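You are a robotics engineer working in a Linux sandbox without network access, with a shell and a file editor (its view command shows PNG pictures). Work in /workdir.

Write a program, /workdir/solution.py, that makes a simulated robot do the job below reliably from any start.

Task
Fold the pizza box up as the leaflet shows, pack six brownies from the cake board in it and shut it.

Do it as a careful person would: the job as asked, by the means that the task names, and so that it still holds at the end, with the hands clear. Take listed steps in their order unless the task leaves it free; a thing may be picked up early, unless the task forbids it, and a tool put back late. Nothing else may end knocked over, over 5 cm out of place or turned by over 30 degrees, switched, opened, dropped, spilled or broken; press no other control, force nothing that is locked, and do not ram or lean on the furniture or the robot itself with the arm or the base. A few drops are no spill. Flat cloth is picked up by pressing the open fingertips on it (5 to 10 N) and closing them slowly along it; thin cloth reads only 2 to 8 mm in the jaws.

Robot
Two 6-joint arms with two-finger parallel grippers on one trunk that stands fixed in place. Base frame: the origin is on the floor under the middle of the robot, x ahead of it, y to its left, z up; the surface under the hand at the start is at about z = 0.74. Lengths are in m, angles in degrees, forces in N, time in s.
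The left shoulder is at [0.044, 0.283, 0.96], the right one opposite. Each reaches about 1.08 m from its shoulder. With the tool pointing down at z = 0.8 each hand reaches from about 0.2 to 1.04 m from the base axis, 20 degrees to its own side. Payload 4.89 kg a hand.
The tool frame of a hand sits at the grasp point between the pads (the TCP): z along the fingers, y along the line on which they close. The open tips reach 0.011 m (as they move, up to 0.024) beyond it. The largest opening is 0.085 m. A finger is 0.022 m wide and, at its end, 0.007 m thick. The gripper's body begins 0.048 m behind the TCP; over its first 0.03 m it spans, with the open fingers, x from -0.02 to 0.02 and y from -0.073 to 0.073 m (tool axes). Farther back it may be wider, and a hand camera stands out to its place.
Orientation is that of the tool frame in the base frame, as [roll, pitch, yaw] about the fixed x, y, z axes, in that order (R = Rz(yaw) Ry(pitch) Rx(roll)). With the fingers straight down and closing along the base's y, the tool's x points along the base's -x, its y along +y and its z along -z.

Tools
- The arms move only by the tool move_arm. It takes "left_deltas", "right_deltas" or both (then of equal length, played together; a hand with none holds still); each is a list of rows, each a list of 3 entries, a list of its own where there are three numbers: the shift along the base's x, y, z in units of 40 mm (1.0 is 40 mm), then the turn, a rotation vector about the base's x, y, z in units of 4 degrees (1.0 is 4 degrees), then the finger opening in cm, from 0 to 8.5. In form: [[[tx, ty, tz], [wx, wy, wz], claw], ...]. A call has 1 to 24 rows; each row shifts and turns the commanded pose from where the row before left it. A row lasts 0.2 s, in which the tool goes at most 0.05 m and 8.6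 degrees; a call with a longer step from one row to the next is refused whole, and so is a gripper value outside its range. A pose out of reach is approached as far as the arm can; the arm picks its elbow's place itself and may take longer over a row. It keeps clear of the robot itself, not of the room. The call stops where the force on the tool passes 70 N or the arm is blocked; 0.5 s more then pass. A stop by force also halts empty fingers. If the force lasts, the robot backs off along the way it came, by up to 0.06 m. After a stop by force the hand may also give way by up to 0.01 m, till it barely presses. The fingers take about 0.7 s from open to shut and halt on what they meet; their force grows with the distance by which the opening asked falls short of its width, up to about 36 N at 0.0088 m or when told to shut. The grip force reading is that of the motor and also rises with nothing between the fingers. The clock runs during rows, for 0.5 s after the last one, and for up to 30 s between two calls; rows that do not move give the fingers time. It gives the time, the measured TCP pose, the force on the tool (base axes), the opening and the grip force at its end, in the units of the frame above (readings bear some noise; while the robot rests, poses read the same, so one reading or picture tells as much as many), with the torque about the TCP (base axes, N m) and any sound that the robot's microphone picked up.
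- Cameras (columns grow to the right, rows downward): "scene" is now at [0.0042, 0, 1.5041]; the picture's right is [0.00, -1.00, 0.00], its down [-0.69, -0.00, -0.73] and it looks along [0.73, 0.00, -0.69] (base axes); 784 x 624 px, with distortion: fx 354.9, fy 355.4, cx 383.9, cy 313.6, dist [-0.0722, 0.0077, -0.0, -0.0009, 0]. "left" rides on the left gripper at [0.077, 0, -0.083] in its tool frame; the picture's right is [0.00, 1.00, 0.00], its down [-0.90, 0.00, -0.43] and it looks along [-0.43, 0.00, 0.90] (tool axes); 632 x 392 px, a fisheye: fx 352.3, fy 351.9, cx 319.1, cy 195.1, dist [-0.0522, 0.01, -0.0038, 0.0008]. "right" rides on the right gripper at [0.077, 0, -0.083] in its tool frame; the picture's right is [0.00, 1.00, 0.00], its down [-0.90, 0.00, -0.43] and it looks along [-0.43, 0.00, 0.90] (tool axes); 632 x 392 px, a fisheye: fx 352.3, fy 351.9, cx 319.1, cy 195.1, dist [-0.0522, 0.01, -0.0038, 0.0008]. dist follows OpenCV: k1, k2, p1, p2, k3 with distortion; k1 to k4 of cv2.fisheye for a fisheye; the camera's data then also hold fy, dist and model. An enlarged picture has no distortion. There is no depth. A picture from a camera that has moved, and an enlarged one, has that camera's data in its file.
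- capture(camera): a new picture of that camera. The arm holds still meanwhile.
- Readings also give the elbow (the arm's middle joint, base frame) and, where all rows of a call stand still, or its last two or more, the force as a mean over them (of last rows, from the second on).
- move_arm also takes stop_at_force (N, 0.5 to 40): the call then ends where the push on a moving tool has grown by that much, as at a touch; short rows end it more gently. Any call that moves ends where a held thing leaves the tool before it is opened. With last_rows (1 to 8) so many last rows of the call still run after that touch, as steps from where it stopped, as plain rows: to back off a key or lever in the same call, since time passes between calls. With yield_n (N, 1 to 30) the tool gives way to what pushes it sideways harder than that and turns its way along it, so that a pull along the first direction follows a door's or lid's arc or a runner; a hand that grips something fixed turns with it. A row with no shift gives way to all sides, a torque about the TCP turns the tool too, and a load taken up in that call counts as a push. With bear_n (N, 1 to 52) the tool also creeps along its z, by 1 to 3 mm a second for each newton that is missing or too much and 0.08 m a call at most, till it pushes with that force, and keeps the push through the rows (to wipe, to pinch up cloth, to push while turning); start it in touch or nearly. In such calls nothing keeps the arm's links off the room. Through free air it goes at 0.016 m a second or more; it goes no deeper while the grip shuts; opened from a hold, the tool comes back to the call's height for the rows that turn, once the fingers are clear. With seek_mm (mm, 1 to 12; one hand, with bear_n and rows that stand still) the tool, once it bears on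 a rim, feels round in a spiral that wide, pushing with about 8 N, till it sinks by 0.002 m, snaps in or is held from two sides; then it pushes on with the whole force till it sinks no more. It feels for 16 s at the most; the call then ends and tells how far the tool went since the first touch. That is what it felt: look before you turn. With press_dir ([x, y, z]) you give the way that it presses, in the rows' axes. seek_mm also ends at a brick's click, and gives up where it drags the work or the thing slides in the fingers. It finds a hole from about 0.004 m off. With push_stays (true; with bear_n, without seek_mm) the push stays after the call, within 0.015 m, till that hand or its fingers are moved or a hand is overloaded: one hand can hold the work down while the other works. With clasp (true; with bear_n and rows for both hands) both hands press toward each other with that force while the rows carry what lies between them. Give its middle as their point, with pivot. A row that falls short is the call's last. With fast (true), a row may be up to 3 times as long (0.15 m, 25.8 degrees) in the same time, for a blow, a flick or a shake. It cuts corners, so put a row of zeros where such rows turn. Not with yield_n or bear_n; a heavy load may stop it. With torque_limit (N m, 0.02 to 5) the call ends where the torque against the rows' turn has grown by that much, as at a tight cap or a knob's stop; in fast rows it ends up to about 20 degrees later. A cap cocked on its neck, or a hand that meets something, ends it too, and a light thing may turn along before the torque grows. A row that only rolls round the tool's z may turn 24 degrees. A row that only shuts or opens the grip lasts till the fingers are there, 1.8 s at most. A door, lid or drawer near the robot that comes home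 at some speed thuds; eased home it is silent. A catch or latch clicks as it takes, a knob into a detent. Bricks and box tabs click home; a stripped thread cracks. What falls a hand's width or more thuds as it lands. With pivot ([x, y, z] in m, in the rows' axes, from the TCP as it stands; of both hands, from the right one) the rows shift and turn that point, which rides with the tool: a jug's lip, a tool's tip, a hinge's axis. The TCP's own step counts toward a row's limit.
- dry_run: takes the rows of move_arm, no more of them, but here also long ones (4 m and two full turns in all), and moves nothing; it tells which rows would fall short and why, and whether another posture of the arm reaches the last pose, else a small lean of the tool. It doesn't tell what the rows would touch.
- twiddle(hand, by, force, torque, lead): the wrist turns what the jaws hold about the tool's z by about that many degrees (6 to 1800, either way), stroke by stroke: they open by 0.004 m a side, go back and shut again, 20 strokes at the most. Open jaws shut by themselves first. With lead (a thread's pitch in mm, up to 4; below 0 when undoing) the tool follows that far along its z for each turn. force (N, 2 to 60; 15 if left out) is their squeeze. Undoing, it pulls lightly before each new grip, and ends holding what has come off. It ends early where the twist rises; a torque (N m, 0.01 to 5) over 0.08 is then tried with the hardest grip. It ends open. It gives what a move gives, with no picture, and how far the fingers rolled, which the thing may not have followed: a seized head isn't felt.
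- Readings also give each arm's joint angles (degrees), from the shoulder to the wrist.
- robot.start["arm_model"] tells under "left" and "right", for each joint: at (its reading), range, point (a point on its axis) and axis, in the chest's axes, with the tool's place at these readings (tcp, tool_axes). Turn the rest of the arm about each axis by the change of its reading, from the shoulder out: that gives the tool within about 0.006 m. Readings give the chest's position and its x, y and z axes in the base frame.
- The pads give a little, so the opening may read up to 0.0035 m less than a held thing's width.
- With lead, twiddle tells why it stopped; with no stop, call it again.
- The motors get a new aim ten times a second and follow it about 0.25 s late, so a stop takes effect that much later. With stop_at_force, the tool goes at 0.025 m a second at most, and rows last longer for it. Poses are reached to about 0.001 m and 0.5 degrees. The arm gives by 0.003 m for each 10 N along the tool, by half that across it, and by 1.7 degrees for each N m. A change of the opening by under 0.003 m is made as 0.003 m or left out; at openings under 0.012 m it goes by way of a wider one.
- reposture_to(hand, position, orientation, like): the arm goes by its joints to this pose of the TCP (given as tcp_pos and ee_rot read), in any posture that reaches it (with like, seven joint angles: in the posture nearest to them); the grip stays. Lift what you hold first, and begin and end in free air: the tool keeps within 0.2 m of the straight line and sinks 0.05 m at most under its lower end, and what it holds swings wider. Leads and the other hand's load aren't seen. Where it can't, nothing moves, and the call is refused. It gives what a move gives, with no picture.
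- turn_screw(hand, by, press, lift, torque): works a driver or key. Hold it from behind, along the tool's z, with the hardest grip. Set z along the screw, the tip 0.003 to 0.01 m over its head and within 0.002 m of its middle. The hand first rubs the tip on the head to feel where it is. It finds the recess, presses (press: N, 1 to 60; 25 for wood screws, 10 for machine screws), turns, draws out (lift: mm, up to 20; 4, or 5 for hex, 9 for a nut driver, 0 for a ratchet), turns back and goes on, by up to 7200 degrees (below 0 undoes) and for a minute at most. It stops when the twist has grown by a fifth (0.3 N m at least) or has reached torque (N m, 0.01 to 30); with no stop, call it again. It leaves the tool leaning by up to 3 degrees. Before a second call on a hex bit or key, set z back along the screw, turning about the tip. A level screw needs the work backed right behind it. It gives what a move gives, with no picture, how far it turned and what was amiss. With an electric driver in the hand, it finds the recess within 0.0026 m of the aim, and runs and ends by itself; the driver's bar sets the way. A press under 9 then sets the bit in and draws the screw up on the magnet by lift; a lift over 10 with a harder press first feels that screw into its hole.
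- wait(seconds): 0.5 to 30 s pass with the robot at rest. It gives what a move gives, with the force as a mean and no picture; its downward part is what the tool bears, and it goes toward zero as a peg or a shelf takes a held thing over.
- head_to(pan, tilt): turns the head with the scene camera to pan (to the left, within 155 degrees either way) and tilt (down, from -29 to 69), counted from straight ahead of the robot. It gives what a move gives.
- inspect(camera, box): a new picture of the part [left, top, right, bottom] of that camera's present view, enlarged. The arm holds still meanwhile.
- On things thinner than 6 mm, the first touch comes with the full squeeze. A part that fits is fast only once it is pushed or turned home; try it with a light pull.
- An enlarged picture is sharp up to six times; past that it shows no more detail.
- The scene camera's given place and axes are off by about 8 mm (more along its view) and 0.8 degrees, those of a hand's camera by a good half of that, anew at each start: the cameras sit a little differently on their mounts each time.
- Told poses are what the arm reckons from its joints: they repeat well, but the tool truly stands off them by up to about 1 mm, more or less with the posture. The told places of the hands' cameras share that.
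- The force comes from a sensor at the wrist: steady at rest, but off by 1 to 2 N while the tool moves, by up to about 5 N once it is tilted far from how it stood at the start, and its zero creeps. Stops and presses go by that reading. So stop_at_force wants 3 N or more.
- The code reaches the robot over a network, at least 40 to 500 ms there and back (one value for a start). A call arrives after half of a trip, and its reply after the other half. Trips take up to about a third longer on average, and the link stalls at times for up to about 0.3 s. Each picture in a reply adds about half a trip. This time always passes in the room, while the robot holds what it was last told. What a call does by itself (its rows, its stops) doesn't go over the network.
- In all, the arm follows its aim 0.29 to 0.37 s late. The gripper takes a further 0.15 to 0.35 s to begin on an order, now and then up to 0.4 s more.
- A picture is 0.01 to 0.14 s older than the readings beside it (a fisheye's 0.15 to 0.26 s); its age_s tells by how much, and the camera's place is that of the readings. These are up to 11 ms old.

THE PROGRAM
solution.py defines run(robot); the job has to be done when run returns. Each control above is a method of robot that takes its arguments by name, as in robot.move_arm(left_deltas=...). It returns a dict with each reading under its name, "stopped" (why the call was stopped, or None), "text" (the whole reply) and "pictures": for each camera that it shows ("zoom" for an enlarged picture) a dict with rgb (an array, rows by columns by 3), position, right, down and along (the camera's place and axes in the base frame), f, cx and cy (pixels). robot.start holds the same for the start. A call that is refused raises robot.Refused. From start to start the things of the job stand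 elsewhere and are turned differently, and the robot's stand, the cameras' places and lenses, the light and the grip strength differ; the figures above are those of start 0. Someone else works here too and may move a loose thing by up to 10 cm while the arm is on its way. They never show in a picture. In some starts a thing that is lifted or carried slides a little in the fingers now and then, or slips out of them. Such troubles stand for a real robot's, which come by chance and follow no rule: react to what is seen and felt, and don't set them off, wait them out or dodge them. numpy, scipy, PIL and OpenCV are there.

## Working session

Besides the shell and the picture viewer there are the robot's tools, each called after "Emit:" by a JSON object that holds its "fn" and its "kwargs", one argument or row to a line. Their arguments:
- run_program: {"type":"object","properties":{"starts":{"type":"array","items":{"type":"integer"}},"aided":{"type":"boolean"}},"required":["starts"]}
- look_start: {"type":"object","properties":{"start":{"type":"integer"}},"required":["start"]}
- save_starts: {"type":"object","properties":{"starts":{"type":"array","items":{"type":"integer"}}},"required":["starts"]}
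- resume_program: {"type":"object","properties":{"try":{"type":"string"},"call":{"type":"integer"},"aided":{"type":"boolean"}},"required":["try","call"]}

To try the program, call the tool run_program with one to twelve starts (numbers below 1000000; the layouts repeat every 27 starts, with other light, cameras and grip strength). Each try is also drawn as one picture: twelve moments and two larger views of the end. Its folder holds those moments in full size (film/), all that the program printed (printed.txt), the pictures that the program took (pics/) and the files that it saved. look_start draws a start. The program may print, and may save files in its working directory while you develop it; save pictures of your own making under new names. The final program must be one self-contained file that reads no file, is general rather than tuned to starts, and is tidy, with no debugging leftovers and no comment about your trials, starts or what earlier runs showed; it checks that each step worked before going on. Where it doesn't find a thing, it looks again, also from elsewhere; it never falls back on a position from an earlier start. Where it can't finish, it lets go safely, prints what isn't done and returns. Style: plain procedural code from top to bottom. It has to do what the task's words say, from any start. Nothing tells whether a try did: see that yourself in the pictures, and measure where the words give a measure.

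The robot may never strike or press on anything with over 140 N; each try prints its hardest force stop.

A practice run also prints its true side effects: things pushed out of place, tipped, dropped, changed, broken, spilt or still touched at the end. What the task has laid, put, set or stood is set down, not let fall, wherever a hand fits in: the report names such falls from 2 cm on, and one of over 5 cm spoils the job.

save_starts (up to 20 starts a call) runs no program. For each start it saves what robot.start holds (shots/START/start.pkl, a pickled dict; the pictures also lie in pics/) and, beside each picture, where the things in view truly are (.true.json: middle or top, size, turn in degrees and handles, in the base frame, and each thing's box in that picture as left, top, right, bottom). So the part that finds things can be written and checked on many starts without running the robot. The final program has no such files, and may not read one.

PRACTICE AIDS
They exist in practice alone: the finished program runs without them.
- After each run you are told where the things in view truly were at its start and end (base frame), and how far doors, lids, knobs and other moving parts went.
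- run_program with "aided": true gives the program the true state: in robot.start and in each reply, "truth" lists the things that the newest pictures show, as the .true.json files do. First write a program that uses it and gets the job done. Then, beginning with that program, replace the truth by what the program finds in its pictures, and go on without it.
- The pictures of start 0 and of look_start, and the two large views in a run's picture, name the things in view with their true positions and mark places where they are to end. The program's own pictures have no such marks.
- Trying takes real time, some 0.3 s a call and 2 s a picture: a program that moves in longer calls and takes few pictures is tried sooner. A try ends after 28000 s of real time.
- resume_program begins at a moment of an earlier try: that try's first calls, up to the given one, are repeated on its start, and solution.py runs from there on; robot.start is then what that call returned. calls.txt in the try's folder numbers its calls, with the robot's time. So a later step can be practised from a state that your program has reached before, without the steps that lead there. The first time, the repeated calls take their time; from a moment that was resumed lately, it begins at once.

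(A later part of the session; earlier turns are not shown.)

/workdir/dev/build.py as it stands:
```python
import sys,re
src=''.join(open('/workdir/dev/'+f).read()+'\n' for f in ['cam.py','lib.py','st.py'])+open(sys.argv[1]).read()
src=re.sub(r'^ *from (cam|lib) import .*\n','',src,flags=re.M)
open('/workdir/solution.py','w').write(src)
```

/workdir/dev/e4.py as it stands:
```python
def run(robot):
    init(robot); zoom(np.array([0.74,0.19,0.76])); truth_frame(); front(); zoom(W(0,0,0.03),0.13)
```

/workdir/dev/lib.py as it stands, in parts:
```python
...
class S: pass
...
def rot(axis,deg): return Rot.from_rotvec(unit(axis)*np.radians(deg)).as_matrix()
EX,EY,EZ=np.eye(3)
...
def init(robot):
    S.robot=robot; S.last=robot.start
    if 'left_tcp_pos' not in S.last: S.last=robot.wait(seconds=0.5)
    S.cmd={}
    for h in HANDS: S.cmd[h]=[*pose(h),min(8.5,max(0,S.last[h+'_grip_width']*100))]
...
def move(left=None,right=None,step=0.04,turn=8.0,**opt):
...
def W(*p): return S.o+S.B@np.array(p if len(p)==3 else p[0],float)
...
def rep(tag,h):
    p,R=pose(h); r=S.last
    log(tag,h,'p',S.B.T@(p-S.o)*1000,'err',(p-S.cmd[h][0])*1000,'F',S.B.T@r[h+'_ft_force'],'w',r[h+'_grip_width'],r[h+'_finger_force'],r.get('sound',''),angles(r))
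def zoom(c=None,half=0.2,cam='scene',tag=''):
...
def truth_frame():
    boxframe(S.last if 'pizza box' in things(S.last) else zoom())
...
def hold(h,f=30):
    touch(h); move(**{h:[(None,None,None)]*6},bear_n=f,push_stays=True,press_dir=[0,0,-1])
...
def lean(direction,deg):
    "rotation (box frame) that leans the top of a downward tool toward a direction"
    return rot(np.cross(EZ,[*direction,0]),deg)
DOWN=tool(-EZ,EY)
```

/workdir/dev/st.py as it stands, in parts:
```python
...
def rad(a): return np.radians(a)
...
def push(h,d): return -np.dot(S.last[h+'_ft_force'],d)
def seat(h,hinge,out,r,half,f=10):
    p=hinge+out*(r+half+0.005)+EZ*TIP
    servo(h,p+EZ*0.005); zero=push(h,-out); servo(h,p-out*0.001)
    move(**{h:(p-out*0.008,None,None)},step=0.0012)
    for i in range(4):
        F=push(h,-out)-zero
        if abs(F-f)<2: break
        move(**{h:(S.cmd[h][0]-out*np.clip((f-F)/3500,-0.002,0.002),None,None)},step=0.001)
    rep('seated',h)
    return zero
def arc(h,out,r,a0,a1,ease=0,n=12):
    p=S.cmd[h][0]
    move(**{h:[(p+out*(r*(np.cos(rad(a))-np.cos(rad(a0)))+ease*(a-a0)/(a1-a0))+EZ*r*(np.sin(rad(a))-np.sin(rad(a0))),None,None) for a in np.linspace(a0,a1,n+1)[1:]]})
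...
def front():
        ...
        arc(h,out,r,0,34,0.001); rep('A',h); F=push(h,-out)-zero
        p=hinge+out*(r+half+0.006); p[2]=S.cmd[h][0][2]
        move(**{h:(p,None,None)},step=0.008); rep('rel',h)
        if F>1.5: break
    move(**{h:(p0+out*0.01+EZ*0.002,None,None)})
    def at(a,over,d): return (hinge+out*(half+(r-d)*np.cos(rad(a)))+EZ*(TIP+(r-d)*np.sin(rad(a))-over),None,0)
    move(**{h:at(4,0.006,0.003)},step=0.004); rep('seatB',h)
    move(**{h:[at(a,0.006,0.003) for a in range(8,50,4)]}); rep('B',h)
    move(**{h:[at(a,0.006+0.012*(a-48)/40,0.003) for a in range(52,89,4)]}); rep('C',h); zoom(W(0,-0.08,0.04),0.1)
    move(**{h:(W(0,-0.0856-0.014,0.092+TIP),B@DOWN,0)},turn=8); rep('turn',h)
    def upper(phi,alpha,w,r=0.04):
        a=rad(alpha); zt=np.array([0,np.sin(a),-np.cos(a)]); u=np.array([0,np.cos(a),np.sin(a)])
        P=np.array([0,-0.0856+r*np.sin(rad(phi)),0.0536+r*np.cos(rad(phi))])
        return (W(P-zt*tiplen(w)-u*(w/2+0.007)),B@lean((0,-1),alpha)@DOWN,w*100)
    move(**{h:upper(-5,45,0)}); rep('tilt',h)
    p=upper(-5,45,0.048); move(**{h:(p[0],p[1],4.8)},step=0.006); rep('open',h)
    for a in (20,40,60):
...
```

```bash
cd /workdir; ./s | sed -E "s/'(lbe|rbe)': [0-9.]*, //g" | grep -v ZOOM | tr -d "'"
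```

```text
/workdir/runs/018_start6 8
box [745.2 191.  740. ] -13.851983246730011
box [745.6 191.  740. ] -13.921404898820558
seated right p [   1.2 -204.7   24.5]  F [ 0.3 -9.2  2.5] w 0.0 9.8  {ls: 72.0, rs: 72.6, box: ([0.0, 1.0, 1.0], -14.0, 0)}
A right p [   0.6 -184.2   86.1]  F [-0.5 -0.3 -0.4] w 0.0 15.8  {ls: 72.0, rs: 72.6, box: ([0.0, 1.0, 1.0], -14.0, 0)}
rel right p [   0.6 -213.2   86. ]  F [ 0.1  0.1 -0.2] w 0.0 16.2  {ls: 72.0, rs: 72.6, box: ([0.0, 1.0, 1.0], -14.0, 0)}
seated right p [   0.4 -204.3   24.2]  F [ 0.8 -8.8  1.9] w 0.0 9.8  {ls: 72.0, rs: 72.6, box: ([1.0, 1.0, 1.0], -14.0, 0)}
A right p [  -0.3 -183.3   85.6]  F [-0.6 -0.4 -0.8] w 0.0 16.4  {iw: -0.7, wt: -0.6, ls: 72.0, rs: 72.5, fw: 0.6, box: ([1.0, 1.0, 1.0], -14.0, 0)}
rel right p [   0.2 -213.2   85.1]  F [ 0.   0.4 -0.3] w 0.0 16.1  {iw: -0.7, ls: 72.0, rs: 72.5, wt: -0.6, fw: 0.6, box: ([1.0, 1.0, 1.0], -14.0, 0)}
seated right p [   0.8 -203.2   24.8]  F [ -2.1 -11.8   2.4] w 0.0 10.4  {iw: -0.6, wt: -0.6, fw: 0.6, ls: 72.0, rs: 72.5, box: ([1.0, 1.0, 1.0], -14.0, 0)}
A right p [   0.4 -181.6   85.9]  F [-0.  -0.7 -0.5] w 0.0 16.2  {iw: -0.8, wt: -0.7, ls: 72.0, rs: 72.5, fw: 0.8, box: ([1.0, 2.0, 1.0], -14.0, 0)}
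rel right p [   0.5 -212.8   86.1]  F [ 0.1 -0.2 -0.9] w 0.0 15.7  {iw: -0.8, ls: 72.0, rs: 72.5, wt: -0.7, fw: 0.8, box: ([1.0, 2.0, 1.0], -14.0, 0)}
seated right p [   0.4 -203.    24.2]  F [ 0.2 -8.4  2.1] w 0.0 10.2  {iw: -0.8, wt: -0.7, fw: 0.8, ls: 71.9, rs: 72.5, box: ([1.0, 2.0, 1.0], -14.0, 0)}
A right p [   0.3 -182.5   85.2]  F [-0.1 -0.4 -0.2] w 0.0 15.9  {iw: -0.6, wt: -0.5, ls: 71.9, rs: 72.5, fw: 0.6, box: ([1.0, 2.0, 1.0], -14.0, 0)}
rel right p [   0.1 -213.1   85.4]  F [ 0.4  0.6 -0.7] w 0.0 16.6  {iw: -0.6, ls: 71.9, rs: 72.5, wt: -0.5, fw: 0.6, box: ([1.0, 2.0, 1.0], -14.0, 0)}
seatB right p [   0.2 -203.9   25. ]  F [ 0.1 -0.4 -0.5] w 0.0 15.8  {iw: -0.6, wt: -0.5, fw: 0.6, ls: 71.9, rs: 72.5, box: ([1.0, 2.0, 1.0], -14.0, 0)}
B right p [   0.6 -167.8   97.8]  F [-0.1 -0.2 -0.2] w 0.0 16.2  {iw: -0.6, wt: -0.5, ls: 71.9, rs: 72.5, fw: 0.6, box: ([2.0, 3.0, 1.0], -14.0, 0)}
C right p [   0.4 -100.5  112.5]  F [ 0.2 -1.5 -0.5] w 0.0 15.9  {lfe: 82.5, ls: 71.9, rs: 72.5, rfe: 82.3, fw: 0.6, box: ([2.0, 3.0, 1.0], -14.0, 0)}
turn right p [ -0.3 -98.9 115.8]  F [-0.3 -0.5 -0.5] w 0.0 16.0  {ls: 71.9, rs: 72.5, lfe: 82.5, rfe: 82.3, fw: 0.6, box: ([2.0, 3.0, 1.0], -14.0, 0)}
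tilt right p [   0.2 -111.   104.8]  F [ 1.7  0.1 -0.1] w 0.0 16.2  {fw: 0.6, lfe: 82.5, wt: -0.5, rfe: 82.3, ls: 71.9, box: ([2.0, 3.0, 1.0], -14.0, 0)}
open right p [  -0.8 -124.3   84.1]  F [2.4 0.1 0.2] w 0.048 0.1  {wt: -0.5, fw: 0.6, iw: -0.6, lfe: 82.5, rfe: 82.3, box: ([2.0, 3.0, 1.0], -14.0, 0)}
phi20 right p [  -0.6 -107.2   81.6]  F [ 2.1 -0.5  0.2] w 0.048 0.0  {fw: 0.6, wt: -0.5, lfe: 82.5, rfe: 82.3, iw: -0.6, box: ([2.0, 3.0, 1.0], -14.0, 0)}
phi40 right p [ -0.6 -94.9  75.3]  F [ 2.  -0.9 -0.1] w 0.048 0.0  {fw: 0.6, wt: -0.5, lfe: 82.5, rfe: 82.3, iw: -0.6, box: ([2.0, 3.0, 1.0], -14.0, 0)}
phi60 right p [ -0.1 -86.1  64.6]  F [ 2.  -0.9 -0.2] w 0.048 0.2  {fw: 0.6, lfe: 82.5, wt: -0.5, rfe: 82.3, iw: -0.6, box: ([2.0, 3.0, 1.0], -14.0, 0)}
al45 right p [ -0.2 -84.3  62.2]  F [ 1.5 -1.3  0. ] w 0.0448 0.1  {fw: 0.6, lfe: 82.5, wt: -0.5, rfe: 82.3, iw: -0.6, box: ([2.0, 3.0, 1.0], -14.0, 0)}
al30 right p [ -0.7 -76.5  60.7]  F [ 1.3 -0.9  0. ] w 0.0448 0.1  {fw: 0.6, lfe: 82.5, rfe: 82.3, wt: -0.5, iw: -0.6, box: ([2.0, 3.0, 1.0], -14.0, 0)}
al15 right p [ -0.4 -69.5  56.8]  F [ 0.1 -0.4  0. ] w 0.0448 0.0  {fw: 0.6, lfe: 82.5, rfe: 82.3, wt: -0.5, ls: 71.9, box: ([2.0, 3.0, 1.0], -14.0, 0)}
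al0 right p [ -0.1 -63.5  51.8]  F [-0.7 -0.5  0. ] w 0.0448 0.0  {fw: 0.6, lfe: 82.4, rfe: 82.3, wt: -0.5, ls: 71.9, box: ([2.0, 3.0, 1.0], -14.0, 0)}
w0.035000 right p [ -0.5 -69.   45.5]  F [ 0.  -0.1  0.2] w 0.0348 0.0  {fw: 0.6, lfe: 82.4, rfe: 82.3, wt: -0.5, iw: -0.6, box: ([2.0, 3.0, 1.0], -14.0, 0)}
w0.025000 right p [ -0.5 -73.7  41.5]  F [-0.5 -0.1  0.4] w 0.0248 0.0  {fw: 0.6, lfe: 82.4, wt: -0.5, rfe: 82.3, iw: -0.6, box: ([2.0, 3.0, 1.0], -14.0, 0)}
w0.015000 right p [ -0.1 -79.1  40.2]  F [ 0.1  0.1 -0.4] w 0.0149 0.1  {fw: 0.6, wt: -0.5, lfe: 82.4, rfe: 82.3, iw: -0.6, box: ([2.0, 3.0, 1.0], -14.0, 0)}
w0.008000 right p [  0.1 -82.5  40.6]  F [ 0.4 -0.1  0.2] w 0.008 0.1  {fw: 0.6, wt: -0.5, lfe: 82.4, rfe: 82.3, iw: -0.6, box: ([2.0, 3.0, 1.0], -14.0, 0)}
shut right p [  0.1 -82.6  40.5]  F [ 0.1 -0.2 -0.3] w 0.0 15.8  {fw: 0.6, wt: -0.5, lfe: 82.4, rfe: 82.3, iw: -0.6, box: ([2.0, 3.0, 1.0], -14.0, 0)}
open right p [  0.1 -82.9  40.5]  F [ 0.4 -0.2 -0.2] w 0.03 0.0  {fw: 0.6, wt: -0.5, lfe: 82.4, rfe: 82.3, iw: -0.6, box: ([2.0, 3.0, 1.0], -14.0, 0)}
up right p [ -0.7 -82.7 140.7]  F [-0.5 -0.8 -0.4] w 0.03 0.0  {ls: 71.9, rs: 72.5, lfe: 82.4, rfe: 82.3, fw: 0.6, box: ([2.0, 3.0, 1.0], -14.0, 0)}
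```

View /workdir/o.jpg

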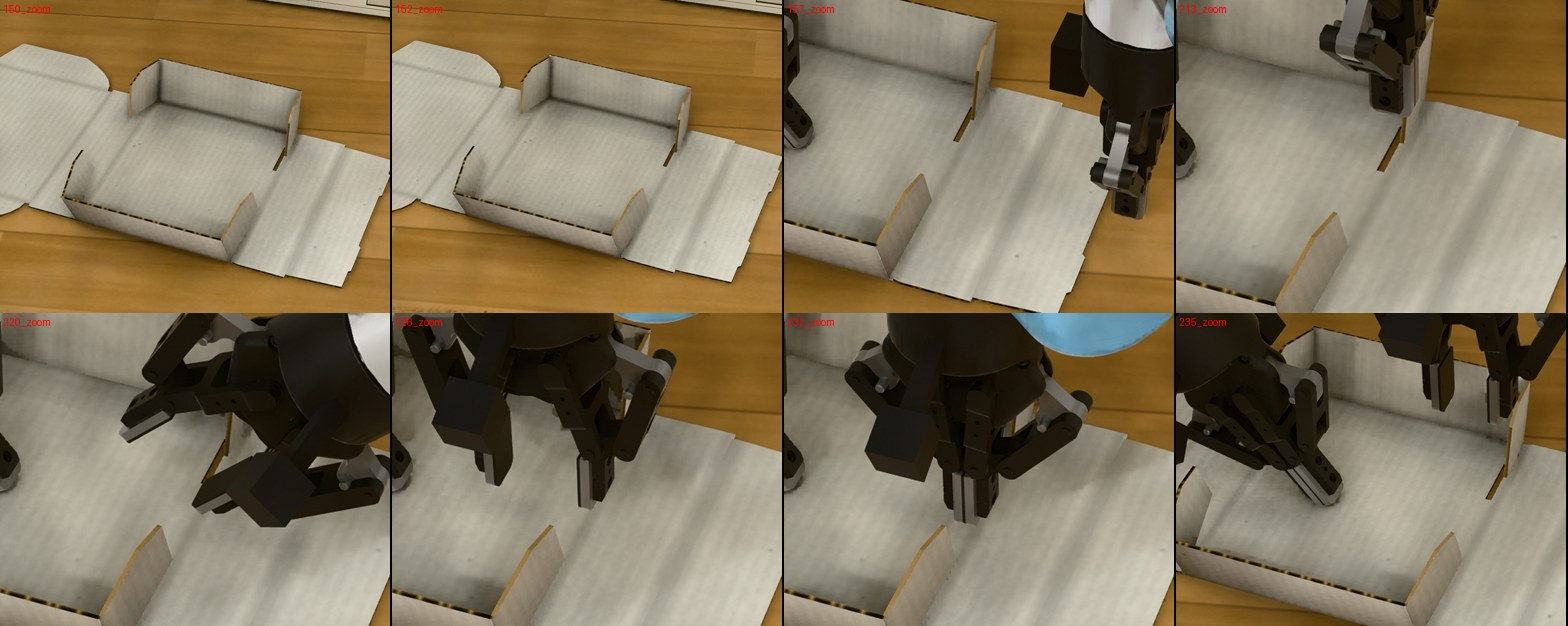

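```bash
cd /workdir; cat > dev/e5.py <<'E'
def run(robot):
    init(robot); zoom(np.array([0.74,0.19,0.76])); truth_frame(); B=S.B; h='right'
    RH=B@lean((0,1),35)@DOWN; RW=B@rot(EZ,90)@DOWN
    move(right=(W(0,-0.215,0.12),RW,0),left=(W(0,0.06,0.14),RH,0))
    move(right=(W(0,-0.215,0.04),RW,0),left=(W(0,0.035,0.035),RH,0))
    hold('left'); zoom(W(0,-0.14,0.02),0.07); truth_frame()
    hinge=W(0,-0.0856,0); out=-B[:,1]; r=0.1104; half=0.011
    for f in (10,6):
        zero=seat(h,hinge,out,r,half,f); a0=0
        S.robot.capture(camera='right')
        for a in (0.5,1,2,3,5,8,12,17,23):
            arc(h,out,r,a0,a,n=2); a0=a; rep('a%.1f'%a,h)
            if a in (1,3): S.robot.inspect(camera='right',box=[250,200,390,320])
        p=hinge+out*(r+half+0.006); p[2]=S.cmd[h][0][2]
        move(**{h:(p,None,None)},step=0.008); rep('rel',h)
E
python3 dev/build.py dev/e5.py
cat > l <<'E'
#!/bin/bash
cd /workdir; ./s "$@" | grep -v ZOOM | tr -d "'" | sed -E "s/(${X:-zzz}): [-0-9.]*, //g"
E
chmod +x l
```

```text
(no output)
```

Emit:
{"fn": "resume_program", "kwargs": {
  "try": "015_start6",
  "call": 116,
  "aided": true
}}

```text
start 6: the program ran to its end; ended at 292 s after 48 calls; force stops 0; side effects: bake box is still touched; picture: runs/019_start6/film.png
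truly, at the start (base frame, m): pizza box middle [0.77, 0.167, 0.741], turned -30.0 degrees; brownie middle [0.804, -0.132, 0.76], turned -87.0 degrees; pizza box inside top [0.77, 0.168, 0.742], turned -30.0 degrees; brownie middle [0.644, -0.132, 0.76], turned -86.0 degrees; brownie middle [0.724, -0.21, 0.76], turned -91.0 degrees; brownie middle [0.804, -0.21, 0.76], turned -90.0 degrees; brownie middle [0.724, -0.132, 0.76], turned -90.0 degrees; brownie middle [0.644, -0.21, 0.76], turned -92.0 degrees; folded teal t-shirt middle [0.735, -0.399, 0.771], turned -89.0 degrees; folded teal t-shirt middle [0.745, -0.395, 0.75], turned -91.0 degrees; pizza box left side middle [0.663, 0.228, 0.741], turned to 0.0 degrees (shut 90.0, open 0.0); pizza box left back ear middle [0.719, 0.324, 0.741], turned to 0.0 degrees (shut 90.0, open 0.0); pizza box left front ear middle [0.608, 0.13, 0.741], turned to -0.0 degrees (shut 90.0, open 0.0); pizza box back wall middle [0.825, 0.264, 0.741], turned to -0.0 degrees (shut 90.0, open 0.0); cake board middle [0.724, -0.171, 0.745], turned -90.0 degrees; pizza box front wall middle [0.714, 0.07, 0.741], turned to -0.0 degrees (shut 90.0, open 0.0)
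truly, at the end (base frame, m): pizza box middle [0.747, 0.193, 0.741], turned -14.0 degrees; brownie middle [0.804, -0.132, 0.76], turned -87.0 degrees; pizza box inside top [0.748, 0.194, 0.742], turned -14.0 degrees; brownie middle [0.644, -0.132, 0.76], turned -86.0 degrees; brownie middle [0.724, -0.21, 0.76], turned -91.0 degrees; brownie middle [0.804, -0.21, 0.76], turned -90.0 degrees; brownie middle [0.724, -0.132, 0.76], turned -90.0 degrees; brownie middle [0.644, -0.21, 0.76], turned -92.0 degrees; pizza box inner wall middle [0.706, 0.028, 0.742], turned to -0.4 degrees (shut 90.0, open 0.0); pizza box back wall middle [0.775, 0.301, 0.741], turned to 0.0 degrees (shut 90.0, open 0.0); pizza box right back ear middle [0.843, 0.257, 0.775], turned to 84.4 degrees (shut 90.0, open 0.0); pizza box left back ear middle [0.693, 0.295, 0.775], turned to 83.1 degrees (shut 90.0, open 0.0); pizza box wall top middle [0.713, 0.056, 0.742], turned to -0.4 degrees (shut 90.0, open 0.0); pizza box left side middle [0.646, 0.218, 0.766], turned to 72.0 degrees (shut 90.0, open 0.0); pizza box right side middle [0.848, 0.167, 0.766], turned to 72.5 degrees (shut 90.0, open 0.0); pizza box front wall middle [0.72, 0.084, 0.741], turned to 0.5 degrees (shut 90.0, open 0.0)
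truly, parts that move: pizza box left side turns from 90 (shut) to 0 (open) degrees: 0 at the start, 0 to 72 on the way, 72 at the end; pizza box left back ear turns from 90 (shut) to 0 (open) degrees: 0 at the start, 0 to 83.2 on the way, 83.1 at the end; pizza box left front ear turns from 90 (shut) to 0 (open) degrees: -0 at the start, -0 to 82.5 on the way, 82.5 at the end; pizza box back wall turns from 90 (shut) to 0 (open) degrees: -0 at the start, -0 to -0 on the way, 0 at the end; pizza box front wall turns from 90 (shut) to 0 (open) degrees: -0 at the start, -0 to 14.4 on the way, 0.5 at the end; pizza box inner wall turns from 90 (shut) to 0 (open) degrees: 0 at the start, -0.4 to 8.9 on the way, -0.4 at the end; pizza box wall top turns from 90 (shut) to 0 (open) degrees: -0 at the start, -0.5 to 9.7 on the way, -0.4 at the end; pizza box right front ear turns from 90 (shut) to 0 (open) degrees: 82.4 at the start, 82.4 to 82.4 on the way, 82.4 at the end
```

```bash
cd /workdir; X="lbe|rbe|ls|rs|lfe|rfe" ./l zoom,right
```

```text
/workdir/runs/019_start6 9
box [745.2 191.  740. ] -13.851983246730011
box [745.6 191.  740. ] -13.921404898820558
seated right p [   0.5 -204.4   24.1]  F [ 0.5 -8.5  1.9] w 0.0 9.6  {box: ([0.0, 1.0, 1.0], -14.0, 0)}
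a0.5 right p [   0.5 -204.1   24.1]  F [ 0.9 -8.1  0.1] w 0.0 10.4  {box: ([0.0, 1.0, 1.0], -14.0, 0)}
a1.0 right p [   0.5 -204.1   24.9]  F [ 1.  -7.8 -0.4] w 0.0 9.8  {fw: 0.4, box: ([0.0, 1.0, 1.0], -14.0, 0)}
a2.0 right p [   0.3 -204.1   26.7]  F [ 0.9 -4.8 -0.4] w 0.0 10.0  {fw: 1.3, box: ([1.0, 1.0, 1.0], -14.0, 0)}
a3.0 right p [   0.4 -203.9   29.1]  F [ 0.2 -4.9 -0.7] w 0.0 9.8  {iw: 0.4, wt: 0.7, fw: 2.1, box: ([1.0, 1.0, 1.0], -14.0, 0)}
a5.0 right p [   0.3 -203.5   33. ]  F [ 0.2 -5.2  0. ] w 0.0 10.7  {iw: 1.3, wt: 1.6, fw: 3.3, box: ([1.0, 1.0, 1.0], -14.0, 0)}
a8.0 right p [   0.3 -202.6   39.2]  F [ 0.  -5.  -1.1] w 0.0 10.1  {iw: 2.9, wt: 3.3, fw: 5.0, box: ([1.0, 1.0, 1.0], -14.0, 0)}
a12.0 right p [   0.6 -201.2   46.4]  F [ 1.6 -5.1  0.1] w 0.0 10.3  {iw: 4.9, wt: 5.4, fw: 6.8, box: ([1.0, 1.0, 1.0], -14.0, 0)}
a17.0 right p [   0.2 -198.5   55.7]  F [ 0.9 -4.5 -0.1] w 0.0 10.0  {iw: 6.8, wt: 7.4, fw: 10.0, box: ([1.0, 1.0, 1.0], -14.0, 0)}
a23.0 right p [  -0.  -193.    67.4]  F [-0.3 -0.8 -0.9] w 0.0 16.2  {wt: -0.5, fw: 0.5, box: ([1.0, 1.0, 1.0], -14.0, 0)}
rel right p [  -0.2 -212.7   67.3]  F [-0.2 -0.  -0.2] w 0.0 16.2  {wt: -0.5, fw: 0.5, box: ([1.0, 1.0, 1.0], -14.0, 0)}
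seated right p [   0.7 -203.6   24.3]  F [-0.3 -6.6  1.1] w 0.0 9.8  {wt: -0.5, fw: 0.5, box: ([1.0, 1.0, 1.0], -14.0, 0)}
a0.5 right p [   0.7 -203.7   24. ]  F [ 0.4 -6.2 -0.9] w 0.0 10.1  {wt: -0.5, fw: 0.5, box: ([1.0, 1.0, 1.0], -14.0, 0)}
a1.0 right p [   0.5 -203.6   25.3]  F [ 0.4 -5.9 -0.9] w 0.0 10.5  {fw: 0.7, box: ([1.0, 1.0, 1.0], -14.0, 0)}
a2.0 right p [   0.9 -203.3   27. ]  F [ 0.3 -6.  -0.5] w 0.0 10.0  {fw: 1.4, box: ([1.0, 1.0, 1.0], -14.0, 0)}
a3.0 right p [   0.7 -203.2   28.8]  F [-0.4 -5.7 -0.7] w 0.0 10.2  {iw: 0.4, wt: 0.7, fw: 2.1, box: ([1.0, 1.0, 1.0], -14.0, 0)}
a5.0 right p [   0.7 -202.7   33.4]  F [-0.1 -5.8 -1.2] w 0.0 10.5  {iw: 1.4, wt: 1.7, fw: 3.3, box: ([1.0, 1.0, 1.0], -14.0, 0)}
a8.0 right p [   0.8 -202.3   39.6]  F [-0.1 -5.4 -0.5] w 0.0 10.3  {iw: 3.0, wt: 3.4, fw: 5.0, box: ([1.0, 2.0, 1.0], -14.0, 0)}
a12.0 right p [   0.7 -200.7   47.1]  F [ 1.1 -4.3 -0.7] w 0.0 9.6  {iw: 4.6, wt: 5.1, fw: 7.5, box: ([1.0, 2.0, 1.0], -14.0, 0)}
a17.0 right p [   0.5 -198.4   55.8]  F [ 1.9 -4.8 -0.2] w 0.0 10.3  {iw: 6.6, wt: 7.3, fw: 10.2, box: ([1.0, 2.0, 1.0], -14.0, 0)}
a23.0 right p [   0.5 -193.4   67.2]  F [ 1.2 -4.3 -0.7] w 0.0 9.9  {iw: 8.9, wt: 9.7, fw: 14.4, box: ([1.0, 2.0, 1.0], -14.0, 0)}
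rel right p [  -0.1 -212.3   67.2]  F [-0.5  0.1 -0.1] w 0.0 16.6  {iw: -0.4, wt: -0.4, fw: 0.5, box: ([1.0, 2.0, 1.0], -14.0, 0)}
```

View /workdir/o.jpg

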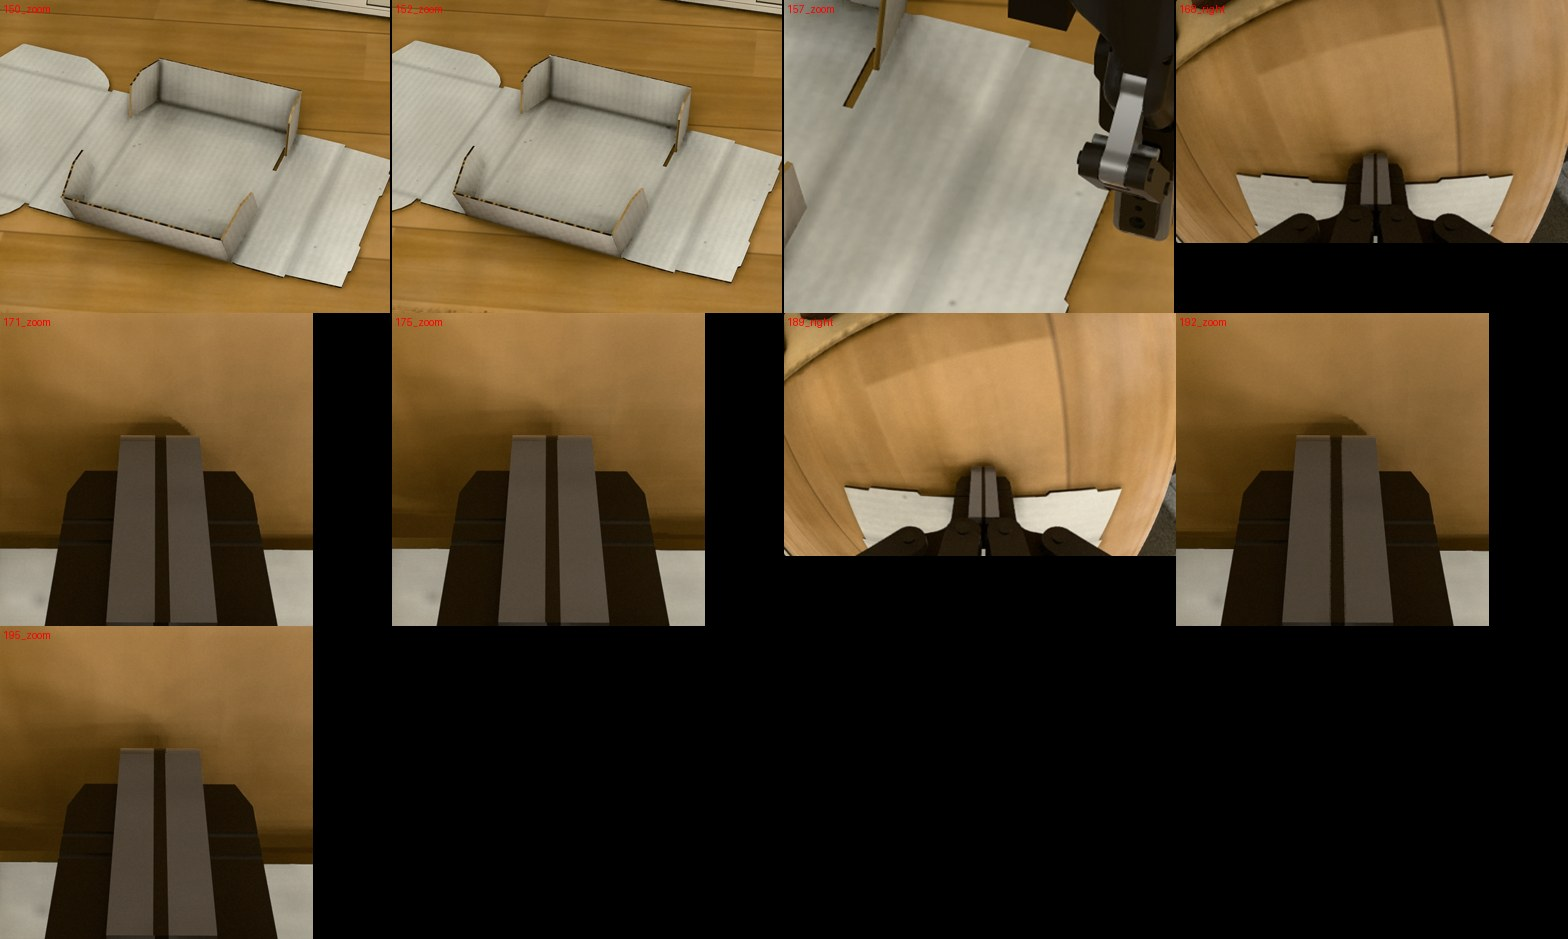

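```bash
cd /workdir
python3 - <<'E'
s=open('dev/st.py').read()
a=s.index("    for i in range(4):\n        zero=seat(h,hinge,out,r,half); p0"); b=s.index("    move(**{h:[at(a,0.006+0.012")
s=s[:a]+'''    for i in range(3):
        zero=seat(h,hinge,out,r,half,8); p0=S.cmd[h][0]
        swing(h,hinge,out,half,48,10); rep('A',h); F=push(h,-out)-zero
        move(**{h:(S.cmd[h][0]+out*0.03+EZ*0.005,None,None)},step=0.008); rep('rel',h)
        move(**{h:(p0+out*0.012+EZ*0.06,RW,None)})
        if F>1.0: break
    move(**{h:(p0+out*0.01+EZ*0.006,None,None)})
    def at(a,over,d): return (hinge+out*(half+(r-d)*np.cos(rad(a)))+EZ*(TIP+(r-d)*np.sin(rad(a))-over),None,0)
    move(**{h:at(10,0.014,0.003)},step=0.004); rep('seatB',h)
    move(**{h:[at(a,0.014,0.003) for a in range(12,50,4)]}); rep('B',h)
'''+s[b:].replace("0.006+0.012*(a-48)/40","0.014+0.004*(a-48)/40")
s+='''
def swing(h,hinge,out,half,a1,extra=0,a0=0):
    p,R,c=S.cmd[h]; ax=np.cross(out,EZ); C=p-out*half-EZ*TIP; way=[]
    for a in np.linspace(0,a1-a0,int((a1-a0)/3)+1)[1:]:
        Q=rot(ax,a+min(extra,0.4*a)); way.append((hinge+rot(ax,a)@(C-hinge)+Q@(p-C),Q@R,c))
    move(**{h:way})
'''
open('dev/st.py','w').write(s)
E
python3 dev/build.py dev/e4.py
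```

```text
(no output)
```

Emit:
{"fn": "resume_program", "kwargs": {
  "try": "015_start6",
  "call": 116,
  "aided": true
}}

```text
start 6: the program ran to its end; ended at 357 s after 77 calls; force stops 2, the hardest at 90 N; side effects: bake box is still touched; picture: runs/020_start6/film.png
truly, at the start (base frame, m): pizza box middle [0.77, 0.167, 0.741], turned -30.0 degrees; brownie middle [0.804, -0.132, 0.76], turned -87.0 degrees; pizza box inside top [0.77, 0.168, 0.742], turned -30.0 degrees; brownie middle [0.644, -0.132, 0.76], turned -86.0 degrees; brownie middle [0.724, -0.21, 0.76], turned -91.0 degrees; brownie middle [0.804, -0.21, 0.76], turned -90.0 degrees; brownie middle [0.724, -0.132, 0.76], turned -90.0 degrees; brownie middle [0.644, -0.21, 0.76], turned -92.0 degrees; folded teal t-shirt middle [0.735, -0.399, 0.771], turned -89.0 degrees; folded teal t-shirt middle [0.745, -0.395, 0.75], turned -91.0 degrees; pizza box left side middle [0.663, 0.228, 0.741], turned to 0.0 degrees (shut 90.0, open 0.0); pizza box left back ear middle [0.719, 0.324, 0.741], turned to 0.0 degrees (shut 90.0, open 0.0); pizza box left front ear middle [0.608, 0.13, 0.741], turned to -0.0 degrees (shut 90.0, open 0.0); pizza box back wall middle [0.825, 0.264, 0.741], turned to -0.0 degrees (shut 90.0, open 0.0); cake board middle [0.724, -0.171, 0.745], turned -90.0 degrees; pizza box front wall middle [0.714, 0.07, 0.741], turned to -0.0 degrees (shut 90.0, open 0.0)
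truly, at the end (base frame, m): pizza box middle [0.748, 0.193, 0.741], turned -14.0 degrees; brownie middle [0.804, -0.132, 0.76], turned -87.0 degrees; pizza box inside top [0.748, 0.194, 0.742], turned -14.0 degrees; brownie middle [0.644, -0.132, 0.76], turned -86.0 degrees; brownie middle [0.724, -0.21, 0.76], turned -91.0 degrees; brownie middle [0.804, -0.21, 0.76], turned -90.0 degrees; brownie middle [0.724, -0.132, 0.76], turned -90.0 degrees; brownie middle [0.644, -0.21, 0.76], turned -92.0 degrees; pizza box back wall middle [0.775, 0.302, 0.741], turned to -0.0 degrees (shut 90.0, open 0.0); pizza box left back ear middle [0.694, 0.295, 0.775], turned to 83.1 degrees (shut 90.0, open 0.0); pizza box right back ear middle [0.843, 0.257, 0.775], turned to 84.4 degrees (shut 90.0, open 0.0); pizza box left side middle [0.647, 0.219, 0.766], turned to 71.9 degrees (shut 90.0, open 0.0); pizza box right side middle [0.849, 0.168, 0.766], turned to 72.5 degrees (shut 90.0, open 0.0); pizza box left front ear middle [0.652, 0.128, 0.775], turned to 82.4 degrees (shut 90.0, open 0.0); pizza box right front ear middle [0.801, 0.09, 0.775], turned to 82.3 degrees (shut 90.0, open 0.0); pizza box front wall middle [0.721, 0.084, 0.742], turned to 0.8 degrees (shut 90.0, open 0.0)
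truly, parts that move: pizza box left side turns from 90 (shut) to 0 (open) degrees: 0 at the start, 0 to 72 on the way, 71.9 at the end; pizza box left back ear turns from 90 (shut) to 0 (open) degrees: 0 at the start, 0 to 83.2 on the way, 83.1 at the end; pizza box left front ear turns from 90 (shut) to 0 (open) degrees: -0 at the start, -0 to 82.5 on the way, 82.4 at the end; pizza box back wall turns from 90 (shut) to 0 (open) degrees: -0 at the start, -0 to -0 on the way, -0 at the end; pizza box front wall turns from 90 (shut) to 0 (open) degrees: -0 at the start, -0 to 0.9 on the way, 0.8 at the end; pizza box inner wall turns from 90 (shut) to 0 (open) degrees: 0 at the start, 0 to 0.8 on the way, 0.1 at the end; pizza box wall top turns from 90 (shut) to 0 (open) degrees: -0 at the start, -0 to 0.7 on the way, 0.2 at the end; pizza box right front ear turns from 90 (shut) to 0 (open) degrees: 82.4 at the start, 82.3 to 82.4 on the way, 82.3 at the end
```

```bash
cd /workdir; X="lbe|rbe" ./l zoom 2:
```

```text
/workdir/runs/020_start6 6
box [745.2 191.  740. ] -13.851983246730011
box [745.6 191.  740. ] -13.921404898820558
seated right p [   0.4 -204.3   24.1]  F [ 0.3 -8.7  2. ] w 0.0 10.1  {ls: 72.0, rs: 72.6, box: ([0.0, 1.0, 1.0], -14.0, 0)}
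A right p [  -0.6 -170.1   78.4]  F [-0.1 -0.5 -0.7] w 0.0 15.9  {iw: 0.8, wt: 0.7, ls: 72.0, rs: 72.6, box: ([0.0, 1.0, 1.0], -14.0, 0)}
rel right p [  -0.8 -200.3   83.3]  F [-0.6 -0.  -1.4] w 0.0 15.9  {iw: 0.8, wt: 0.7, ls: 72.0, rs: 72.6, box: ([1.0, 1.0, 1.0], -14.0, 0)}
  stopped: stopped in row 1 (right hand): the force on the tool passed its limit 
seated right p [   1.1 -205.8   26.1]  F [-0.6 -7.8 20.3] w 0.0 16.1  {iw: 0.8, wt: 0.7, ls: 72.0, rs: 72.5, box: ([1.0, 1.0, 1.0], -14.0, 0)}
A right p [  -0.5 -152.3   90.2]  F [-1.1 -0.9 -1.5] w 0.0 16.3  {iw: 0.4, ls: 72.0, rs: 72.5, box: ([1.0, 1.0, 1.0], -14.0, 0)}
rel right p [  -0.3 -182.2   94.6]  F [-0.9 -0.7 -1.8] w 0.0 16.0  {iw: 0.4, ls: 72.0, rs: 72.5, box: ([1.0, 1.0, 1.0], -14.0, 0)}
seated right p [   1.6 -205.7   24.8]  F [-2.1 -7.1  7.5] w 0.0 10.2  {iw: 0.3, ls: 71.9, rs: 72.5, box: ([2.0, 2.0, 1.0], -14.0, 0)}
A right p [   0.6 -165.5   83.4]  F [-0.6 -0.  -0.8] w 0.0 16.3  {fw: 0.9, ls: 71.9, rs: 72.5, box: ([2.0, 3.0, 1.0], -14.0, 0)}
rel right p [   0.6 -195.5   88. ]  F [-0.2  0.4 -1. ] w 0.0 15.9  {ls: 71.9, rs: 72.5, fw: 0.9, box: ([2.0, 3.0, 1.0], -14.0, 0)}
  stopped: stopped in row 2 (right hand): the force on the tool passed its limit 
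seatB right p [  -0.3 -202.1   28.4]  F [ 0.9 -0.5  0.4] w 0.0 16.4  {fw: 0.9, ls: 71.9, rs: 72.5, box: ([2.0, 3.0, 1.0], -14.0, 0)}
B right p [  -0.4 -168.5   90.1]  F [ 0.7 -0.4 -0.5] w 0.0 16.2  {fw: 0.9, ls: 71.9, rs: 72.5, box: ([2.0, 3.0, 1.0], -14.0, 0)}
C right p [  -0.6 -100.   113.4]  F [ 0.3 -0.5 -0.5] w 0.0 16.8  {ls: 71.9, lfe: 82.4, rs: 72.5, rfe: 82.3, fw: 0.9, box: ([2.0, 3.0, 1.0], -14.0, 0)}
turn right p [ -0.6 -99.  116.1]  F [ 0.1 -0.1 -0.3] w 0.0 16.3  {ls: 71.9, rs: 72.5, lfe: 82.4, rfe: 82.3, fw: 0.9, box: ([2.0, 3.0, 1.0], -14.0, 0)}
tilt right p [  -0.4 -111.3  104.3]  F [1.7 0.  0.2] w 0.0 16.5  {fw: 0.8, lfe: 82.4, rfe: 82.3, ls: 71.9, box: ([2.0, 3.0, 1.0], -14.0, 0)}
open right p [  -1.4 -124.2   84.8]  F [ 2.2  0.  -0.2] w 0.048 0.1  {fw: 0.8, lfe: 82.4, rfe: 82.3, box: ([2.0, 3.0, 1.0], -14.0, 0)}
phi20 right p [  -1.4 -106.7   82.5]  F [ 2.  -0.9 -0.6] w 0.048 0.1  {fw: 0.8, lfe: 82.4, rfe: 82.3, box: ([2.0, 3.0, 1.0], -14.0, 0)}
phi40 right p [ -1.1 -94.9  75.6]  F [ 2.3 -1.1 -0.1] w 0.048 0.0  {fw: 0.8, lfe: 82.4, rfe: 82.3, box: ([2.0, 3.0, 1.0], -14.0, 0)}
phi60 right p [ -0.5 -86.2  64.8]  F [ 2.2 -0.6  0.1] w 0.048 0.1  {fw: 0.8, lfe: 82.4, rfe: 82.3, box: ([2.0, 3.0, 1.0], -14.0, 0)}
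al45 right p [ -1.5 -84.4  62.8]  F [ 2.4 -0.5  0.1] w 0.0448 0.1  {fw: 0.8, lfe: 82.4, rfe: 82.3, box: ([2.0, 3.0, 1.0], -14.0, 0)}
al30 right p [ -1.  -76.7  60.4]  F [ 1.  -0.2 -0.8] w 0.0448 0.0  {fw: 0.8, lfe: 82.4, rfe: 82.3, box: ([2.0, 3.0, 1.0], -14.0, 0)}
al15 right p [ -1.5 -69.   57.3]  F [ 0.3 -0.5 -0.1] w 0.0448 0.1  {fw: 0.8, lfe: 82.4, rfe: 82.3, ls: 71.9, box: ([2.0, 3.0, 1.0], -14.0, 0)}
al0 right p [ -1.4 -63.4  52.1]  F [-0.2 -0.9 -0.5] w 0.0448 0.1  {fw: 0.8, lfe: 82.4, rfe: 82.3, ls: 71.9, box: ([2.0, 3.0, 1.0], -14.0, 0)}
w0.035000 right p [ -0.9 -69.4  45.7]  F [-0.4  0.1  0.4] w 0.0348 0.1  {fw: 0.8, lfe: 82.4, rfe: 82.3, box: ([2.0, 3.0, 1.0], -14.0, 0)}
w0.025000 right p [ -1.6 -74.4  41.3]  F [-0.1 -0.1 -0.2] w 0.0248 0.0  {fw: 0.8, lfe: 82.4, rfe: 82.3, box: ([2.0, 3.0, 1.0], -14.0, 0)}
w0.015000 right p [ -0.9 -78.9  40.5]  F [ 0.7 -0.4 -0.2] w 0.0149 0.1  {fw: 0.8, lfe: 82.4, rfe: 82.3, box: ([2.0, 3.0, 1.0], -14.0, 0)}
w0.008000 right p [ -1.7 -82.3  40.8]  F [ 0.1 -0.3  0.3] w 0.008 0.0  {fw: 0.8, lfe: 82.4, rfe: 82.3, box: ([2.0, 3.0, 1.0], -14.0, 0)}
shut right p [ -1.7 -82.3  40.9]  F [-0.1 -0.3  0.2] w 0.0 15.9  {fw: 0.8, lfe: 82.4, rfe: 82.3, box: ([2.0, 3.0, 1.0], -14.0, 0)}
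open right p [ -1.7 -82.3  40.9]  F [-0.1 -0.4  0.3] w 0.03 0.1  {fw: 0.8, lfe: 82.4, rfe: 82.3, box: ([2.0, 3.0, 1.0], -14.0, 0)}
up right p [ -1.5 -82.8 140.9]  F [-0.1 -0.4 -1. ] w 0.03 0.1  {ls: 71.9, rs: 72.5, lfe: 82.4, rfe: 82.3, fw: 0.8, box: ([2.0, 3.0, 1.0], -14.0, 0)}
```

View /workdir/o.jpg

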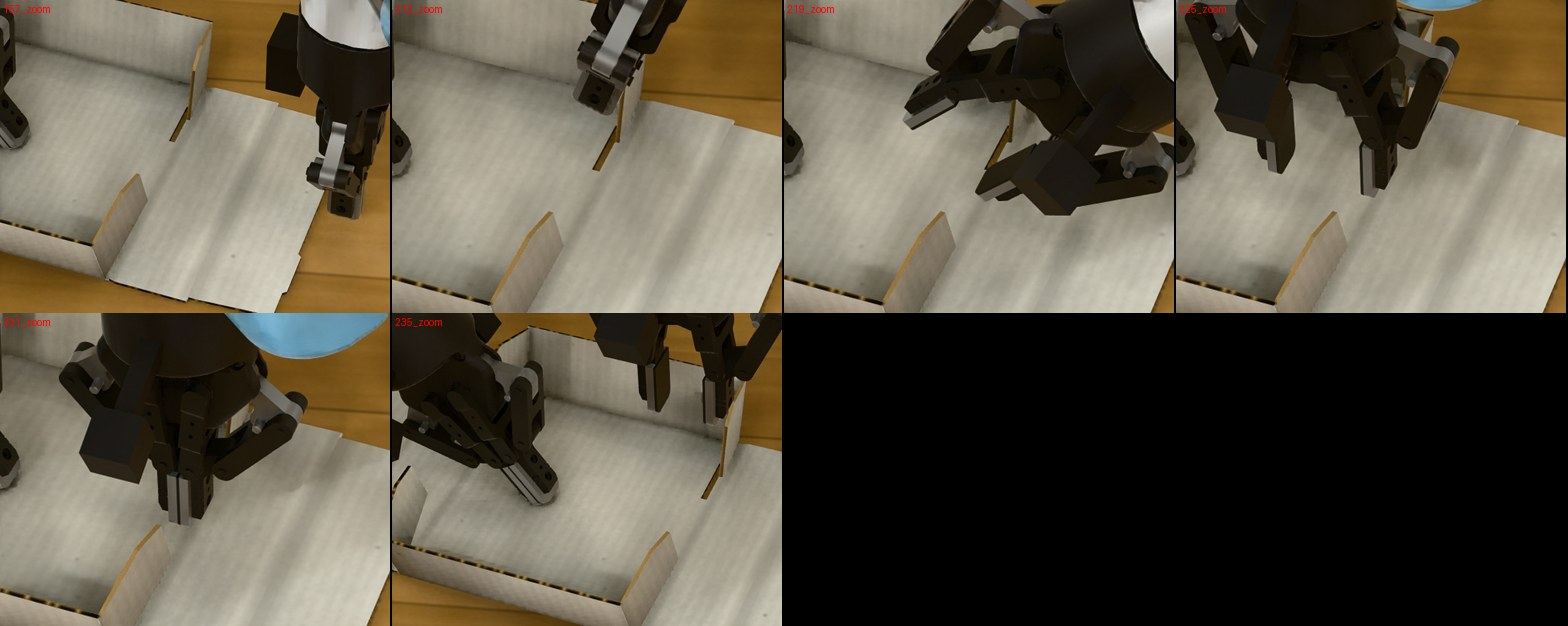

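```bash
cd /workdir; grep -E "^(seat|A |rel)" runs/020_start6/log.txt | cut -c1-100; ls runs/020_start6; head -c 600 runs/020_start6/printed.txt
```

```text
seated right p [   0.4 -204.3   24.1] err [-0.2 -2.2 -0.1] F [ 0.3 -8.7  2. ] w 0.0 10.1  {'rbe': 84
A right p [  -0.6 -170.1   78.4] err [ -7.6 -27.6 -22.2] F [-0.1 -0.5 -0.7] w 0.0 15.9  {'iw': 0.8, 
rel right p [  -0.8 -200.3   83.3] err [ -7.8 -27.7 -22.3] F [-0.6 -0.  -1.4] w 0.0 15.9  {'iw': 0.8
seated right p [   1.1 -205.8   26.1] err [ 1.  -0.1  1.9] F [-0.6 -7.8 20.3] w 0.0 16.1  {'iw': 0.8
A right p [  -0.5 -152.3   90.2] err [ -2.5  -7.8 -13.3] F [-1.1 -0.9 -1.5] w 0.0 16.3  {'iw': 0.4, 
rel right p [  -0.3 -182.2   94.6] err [ -2.4  -7.7 -13.9] F [-0.9 -0.7 -1.8] w 0.0 16.0  {'rbe': 84
seated right p [   1.6 -205.7   24.8] err [ 0.8 -2.9  0.6] F [-2.1 -7.1  7.5] w 0.0 10.2  {'iw': 0.3
A right p [   0.6 -165.5   83.4] err [ -5.1 -22.7 -17.9] F [-0.6 -0.  -0.8] w 0.0 16.3  {'rbe': 84.4
rel right p [   0.6 -195.5   88. ] err [ -5.1 -22.8 -18.3] F [-0.2  0.4 -1. ] w 0.0 15.9  {'rbe': 84
seatB right p [  -0.3 -202.1   28.4] err [-0.4  0.4 -0.4] F [ 0.9 -0.5  0.4] w 0.0 16.4  {'rbe': 84.
calls.txt
film
film.png
log.txt
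pics
printed.txt
solution.py
```

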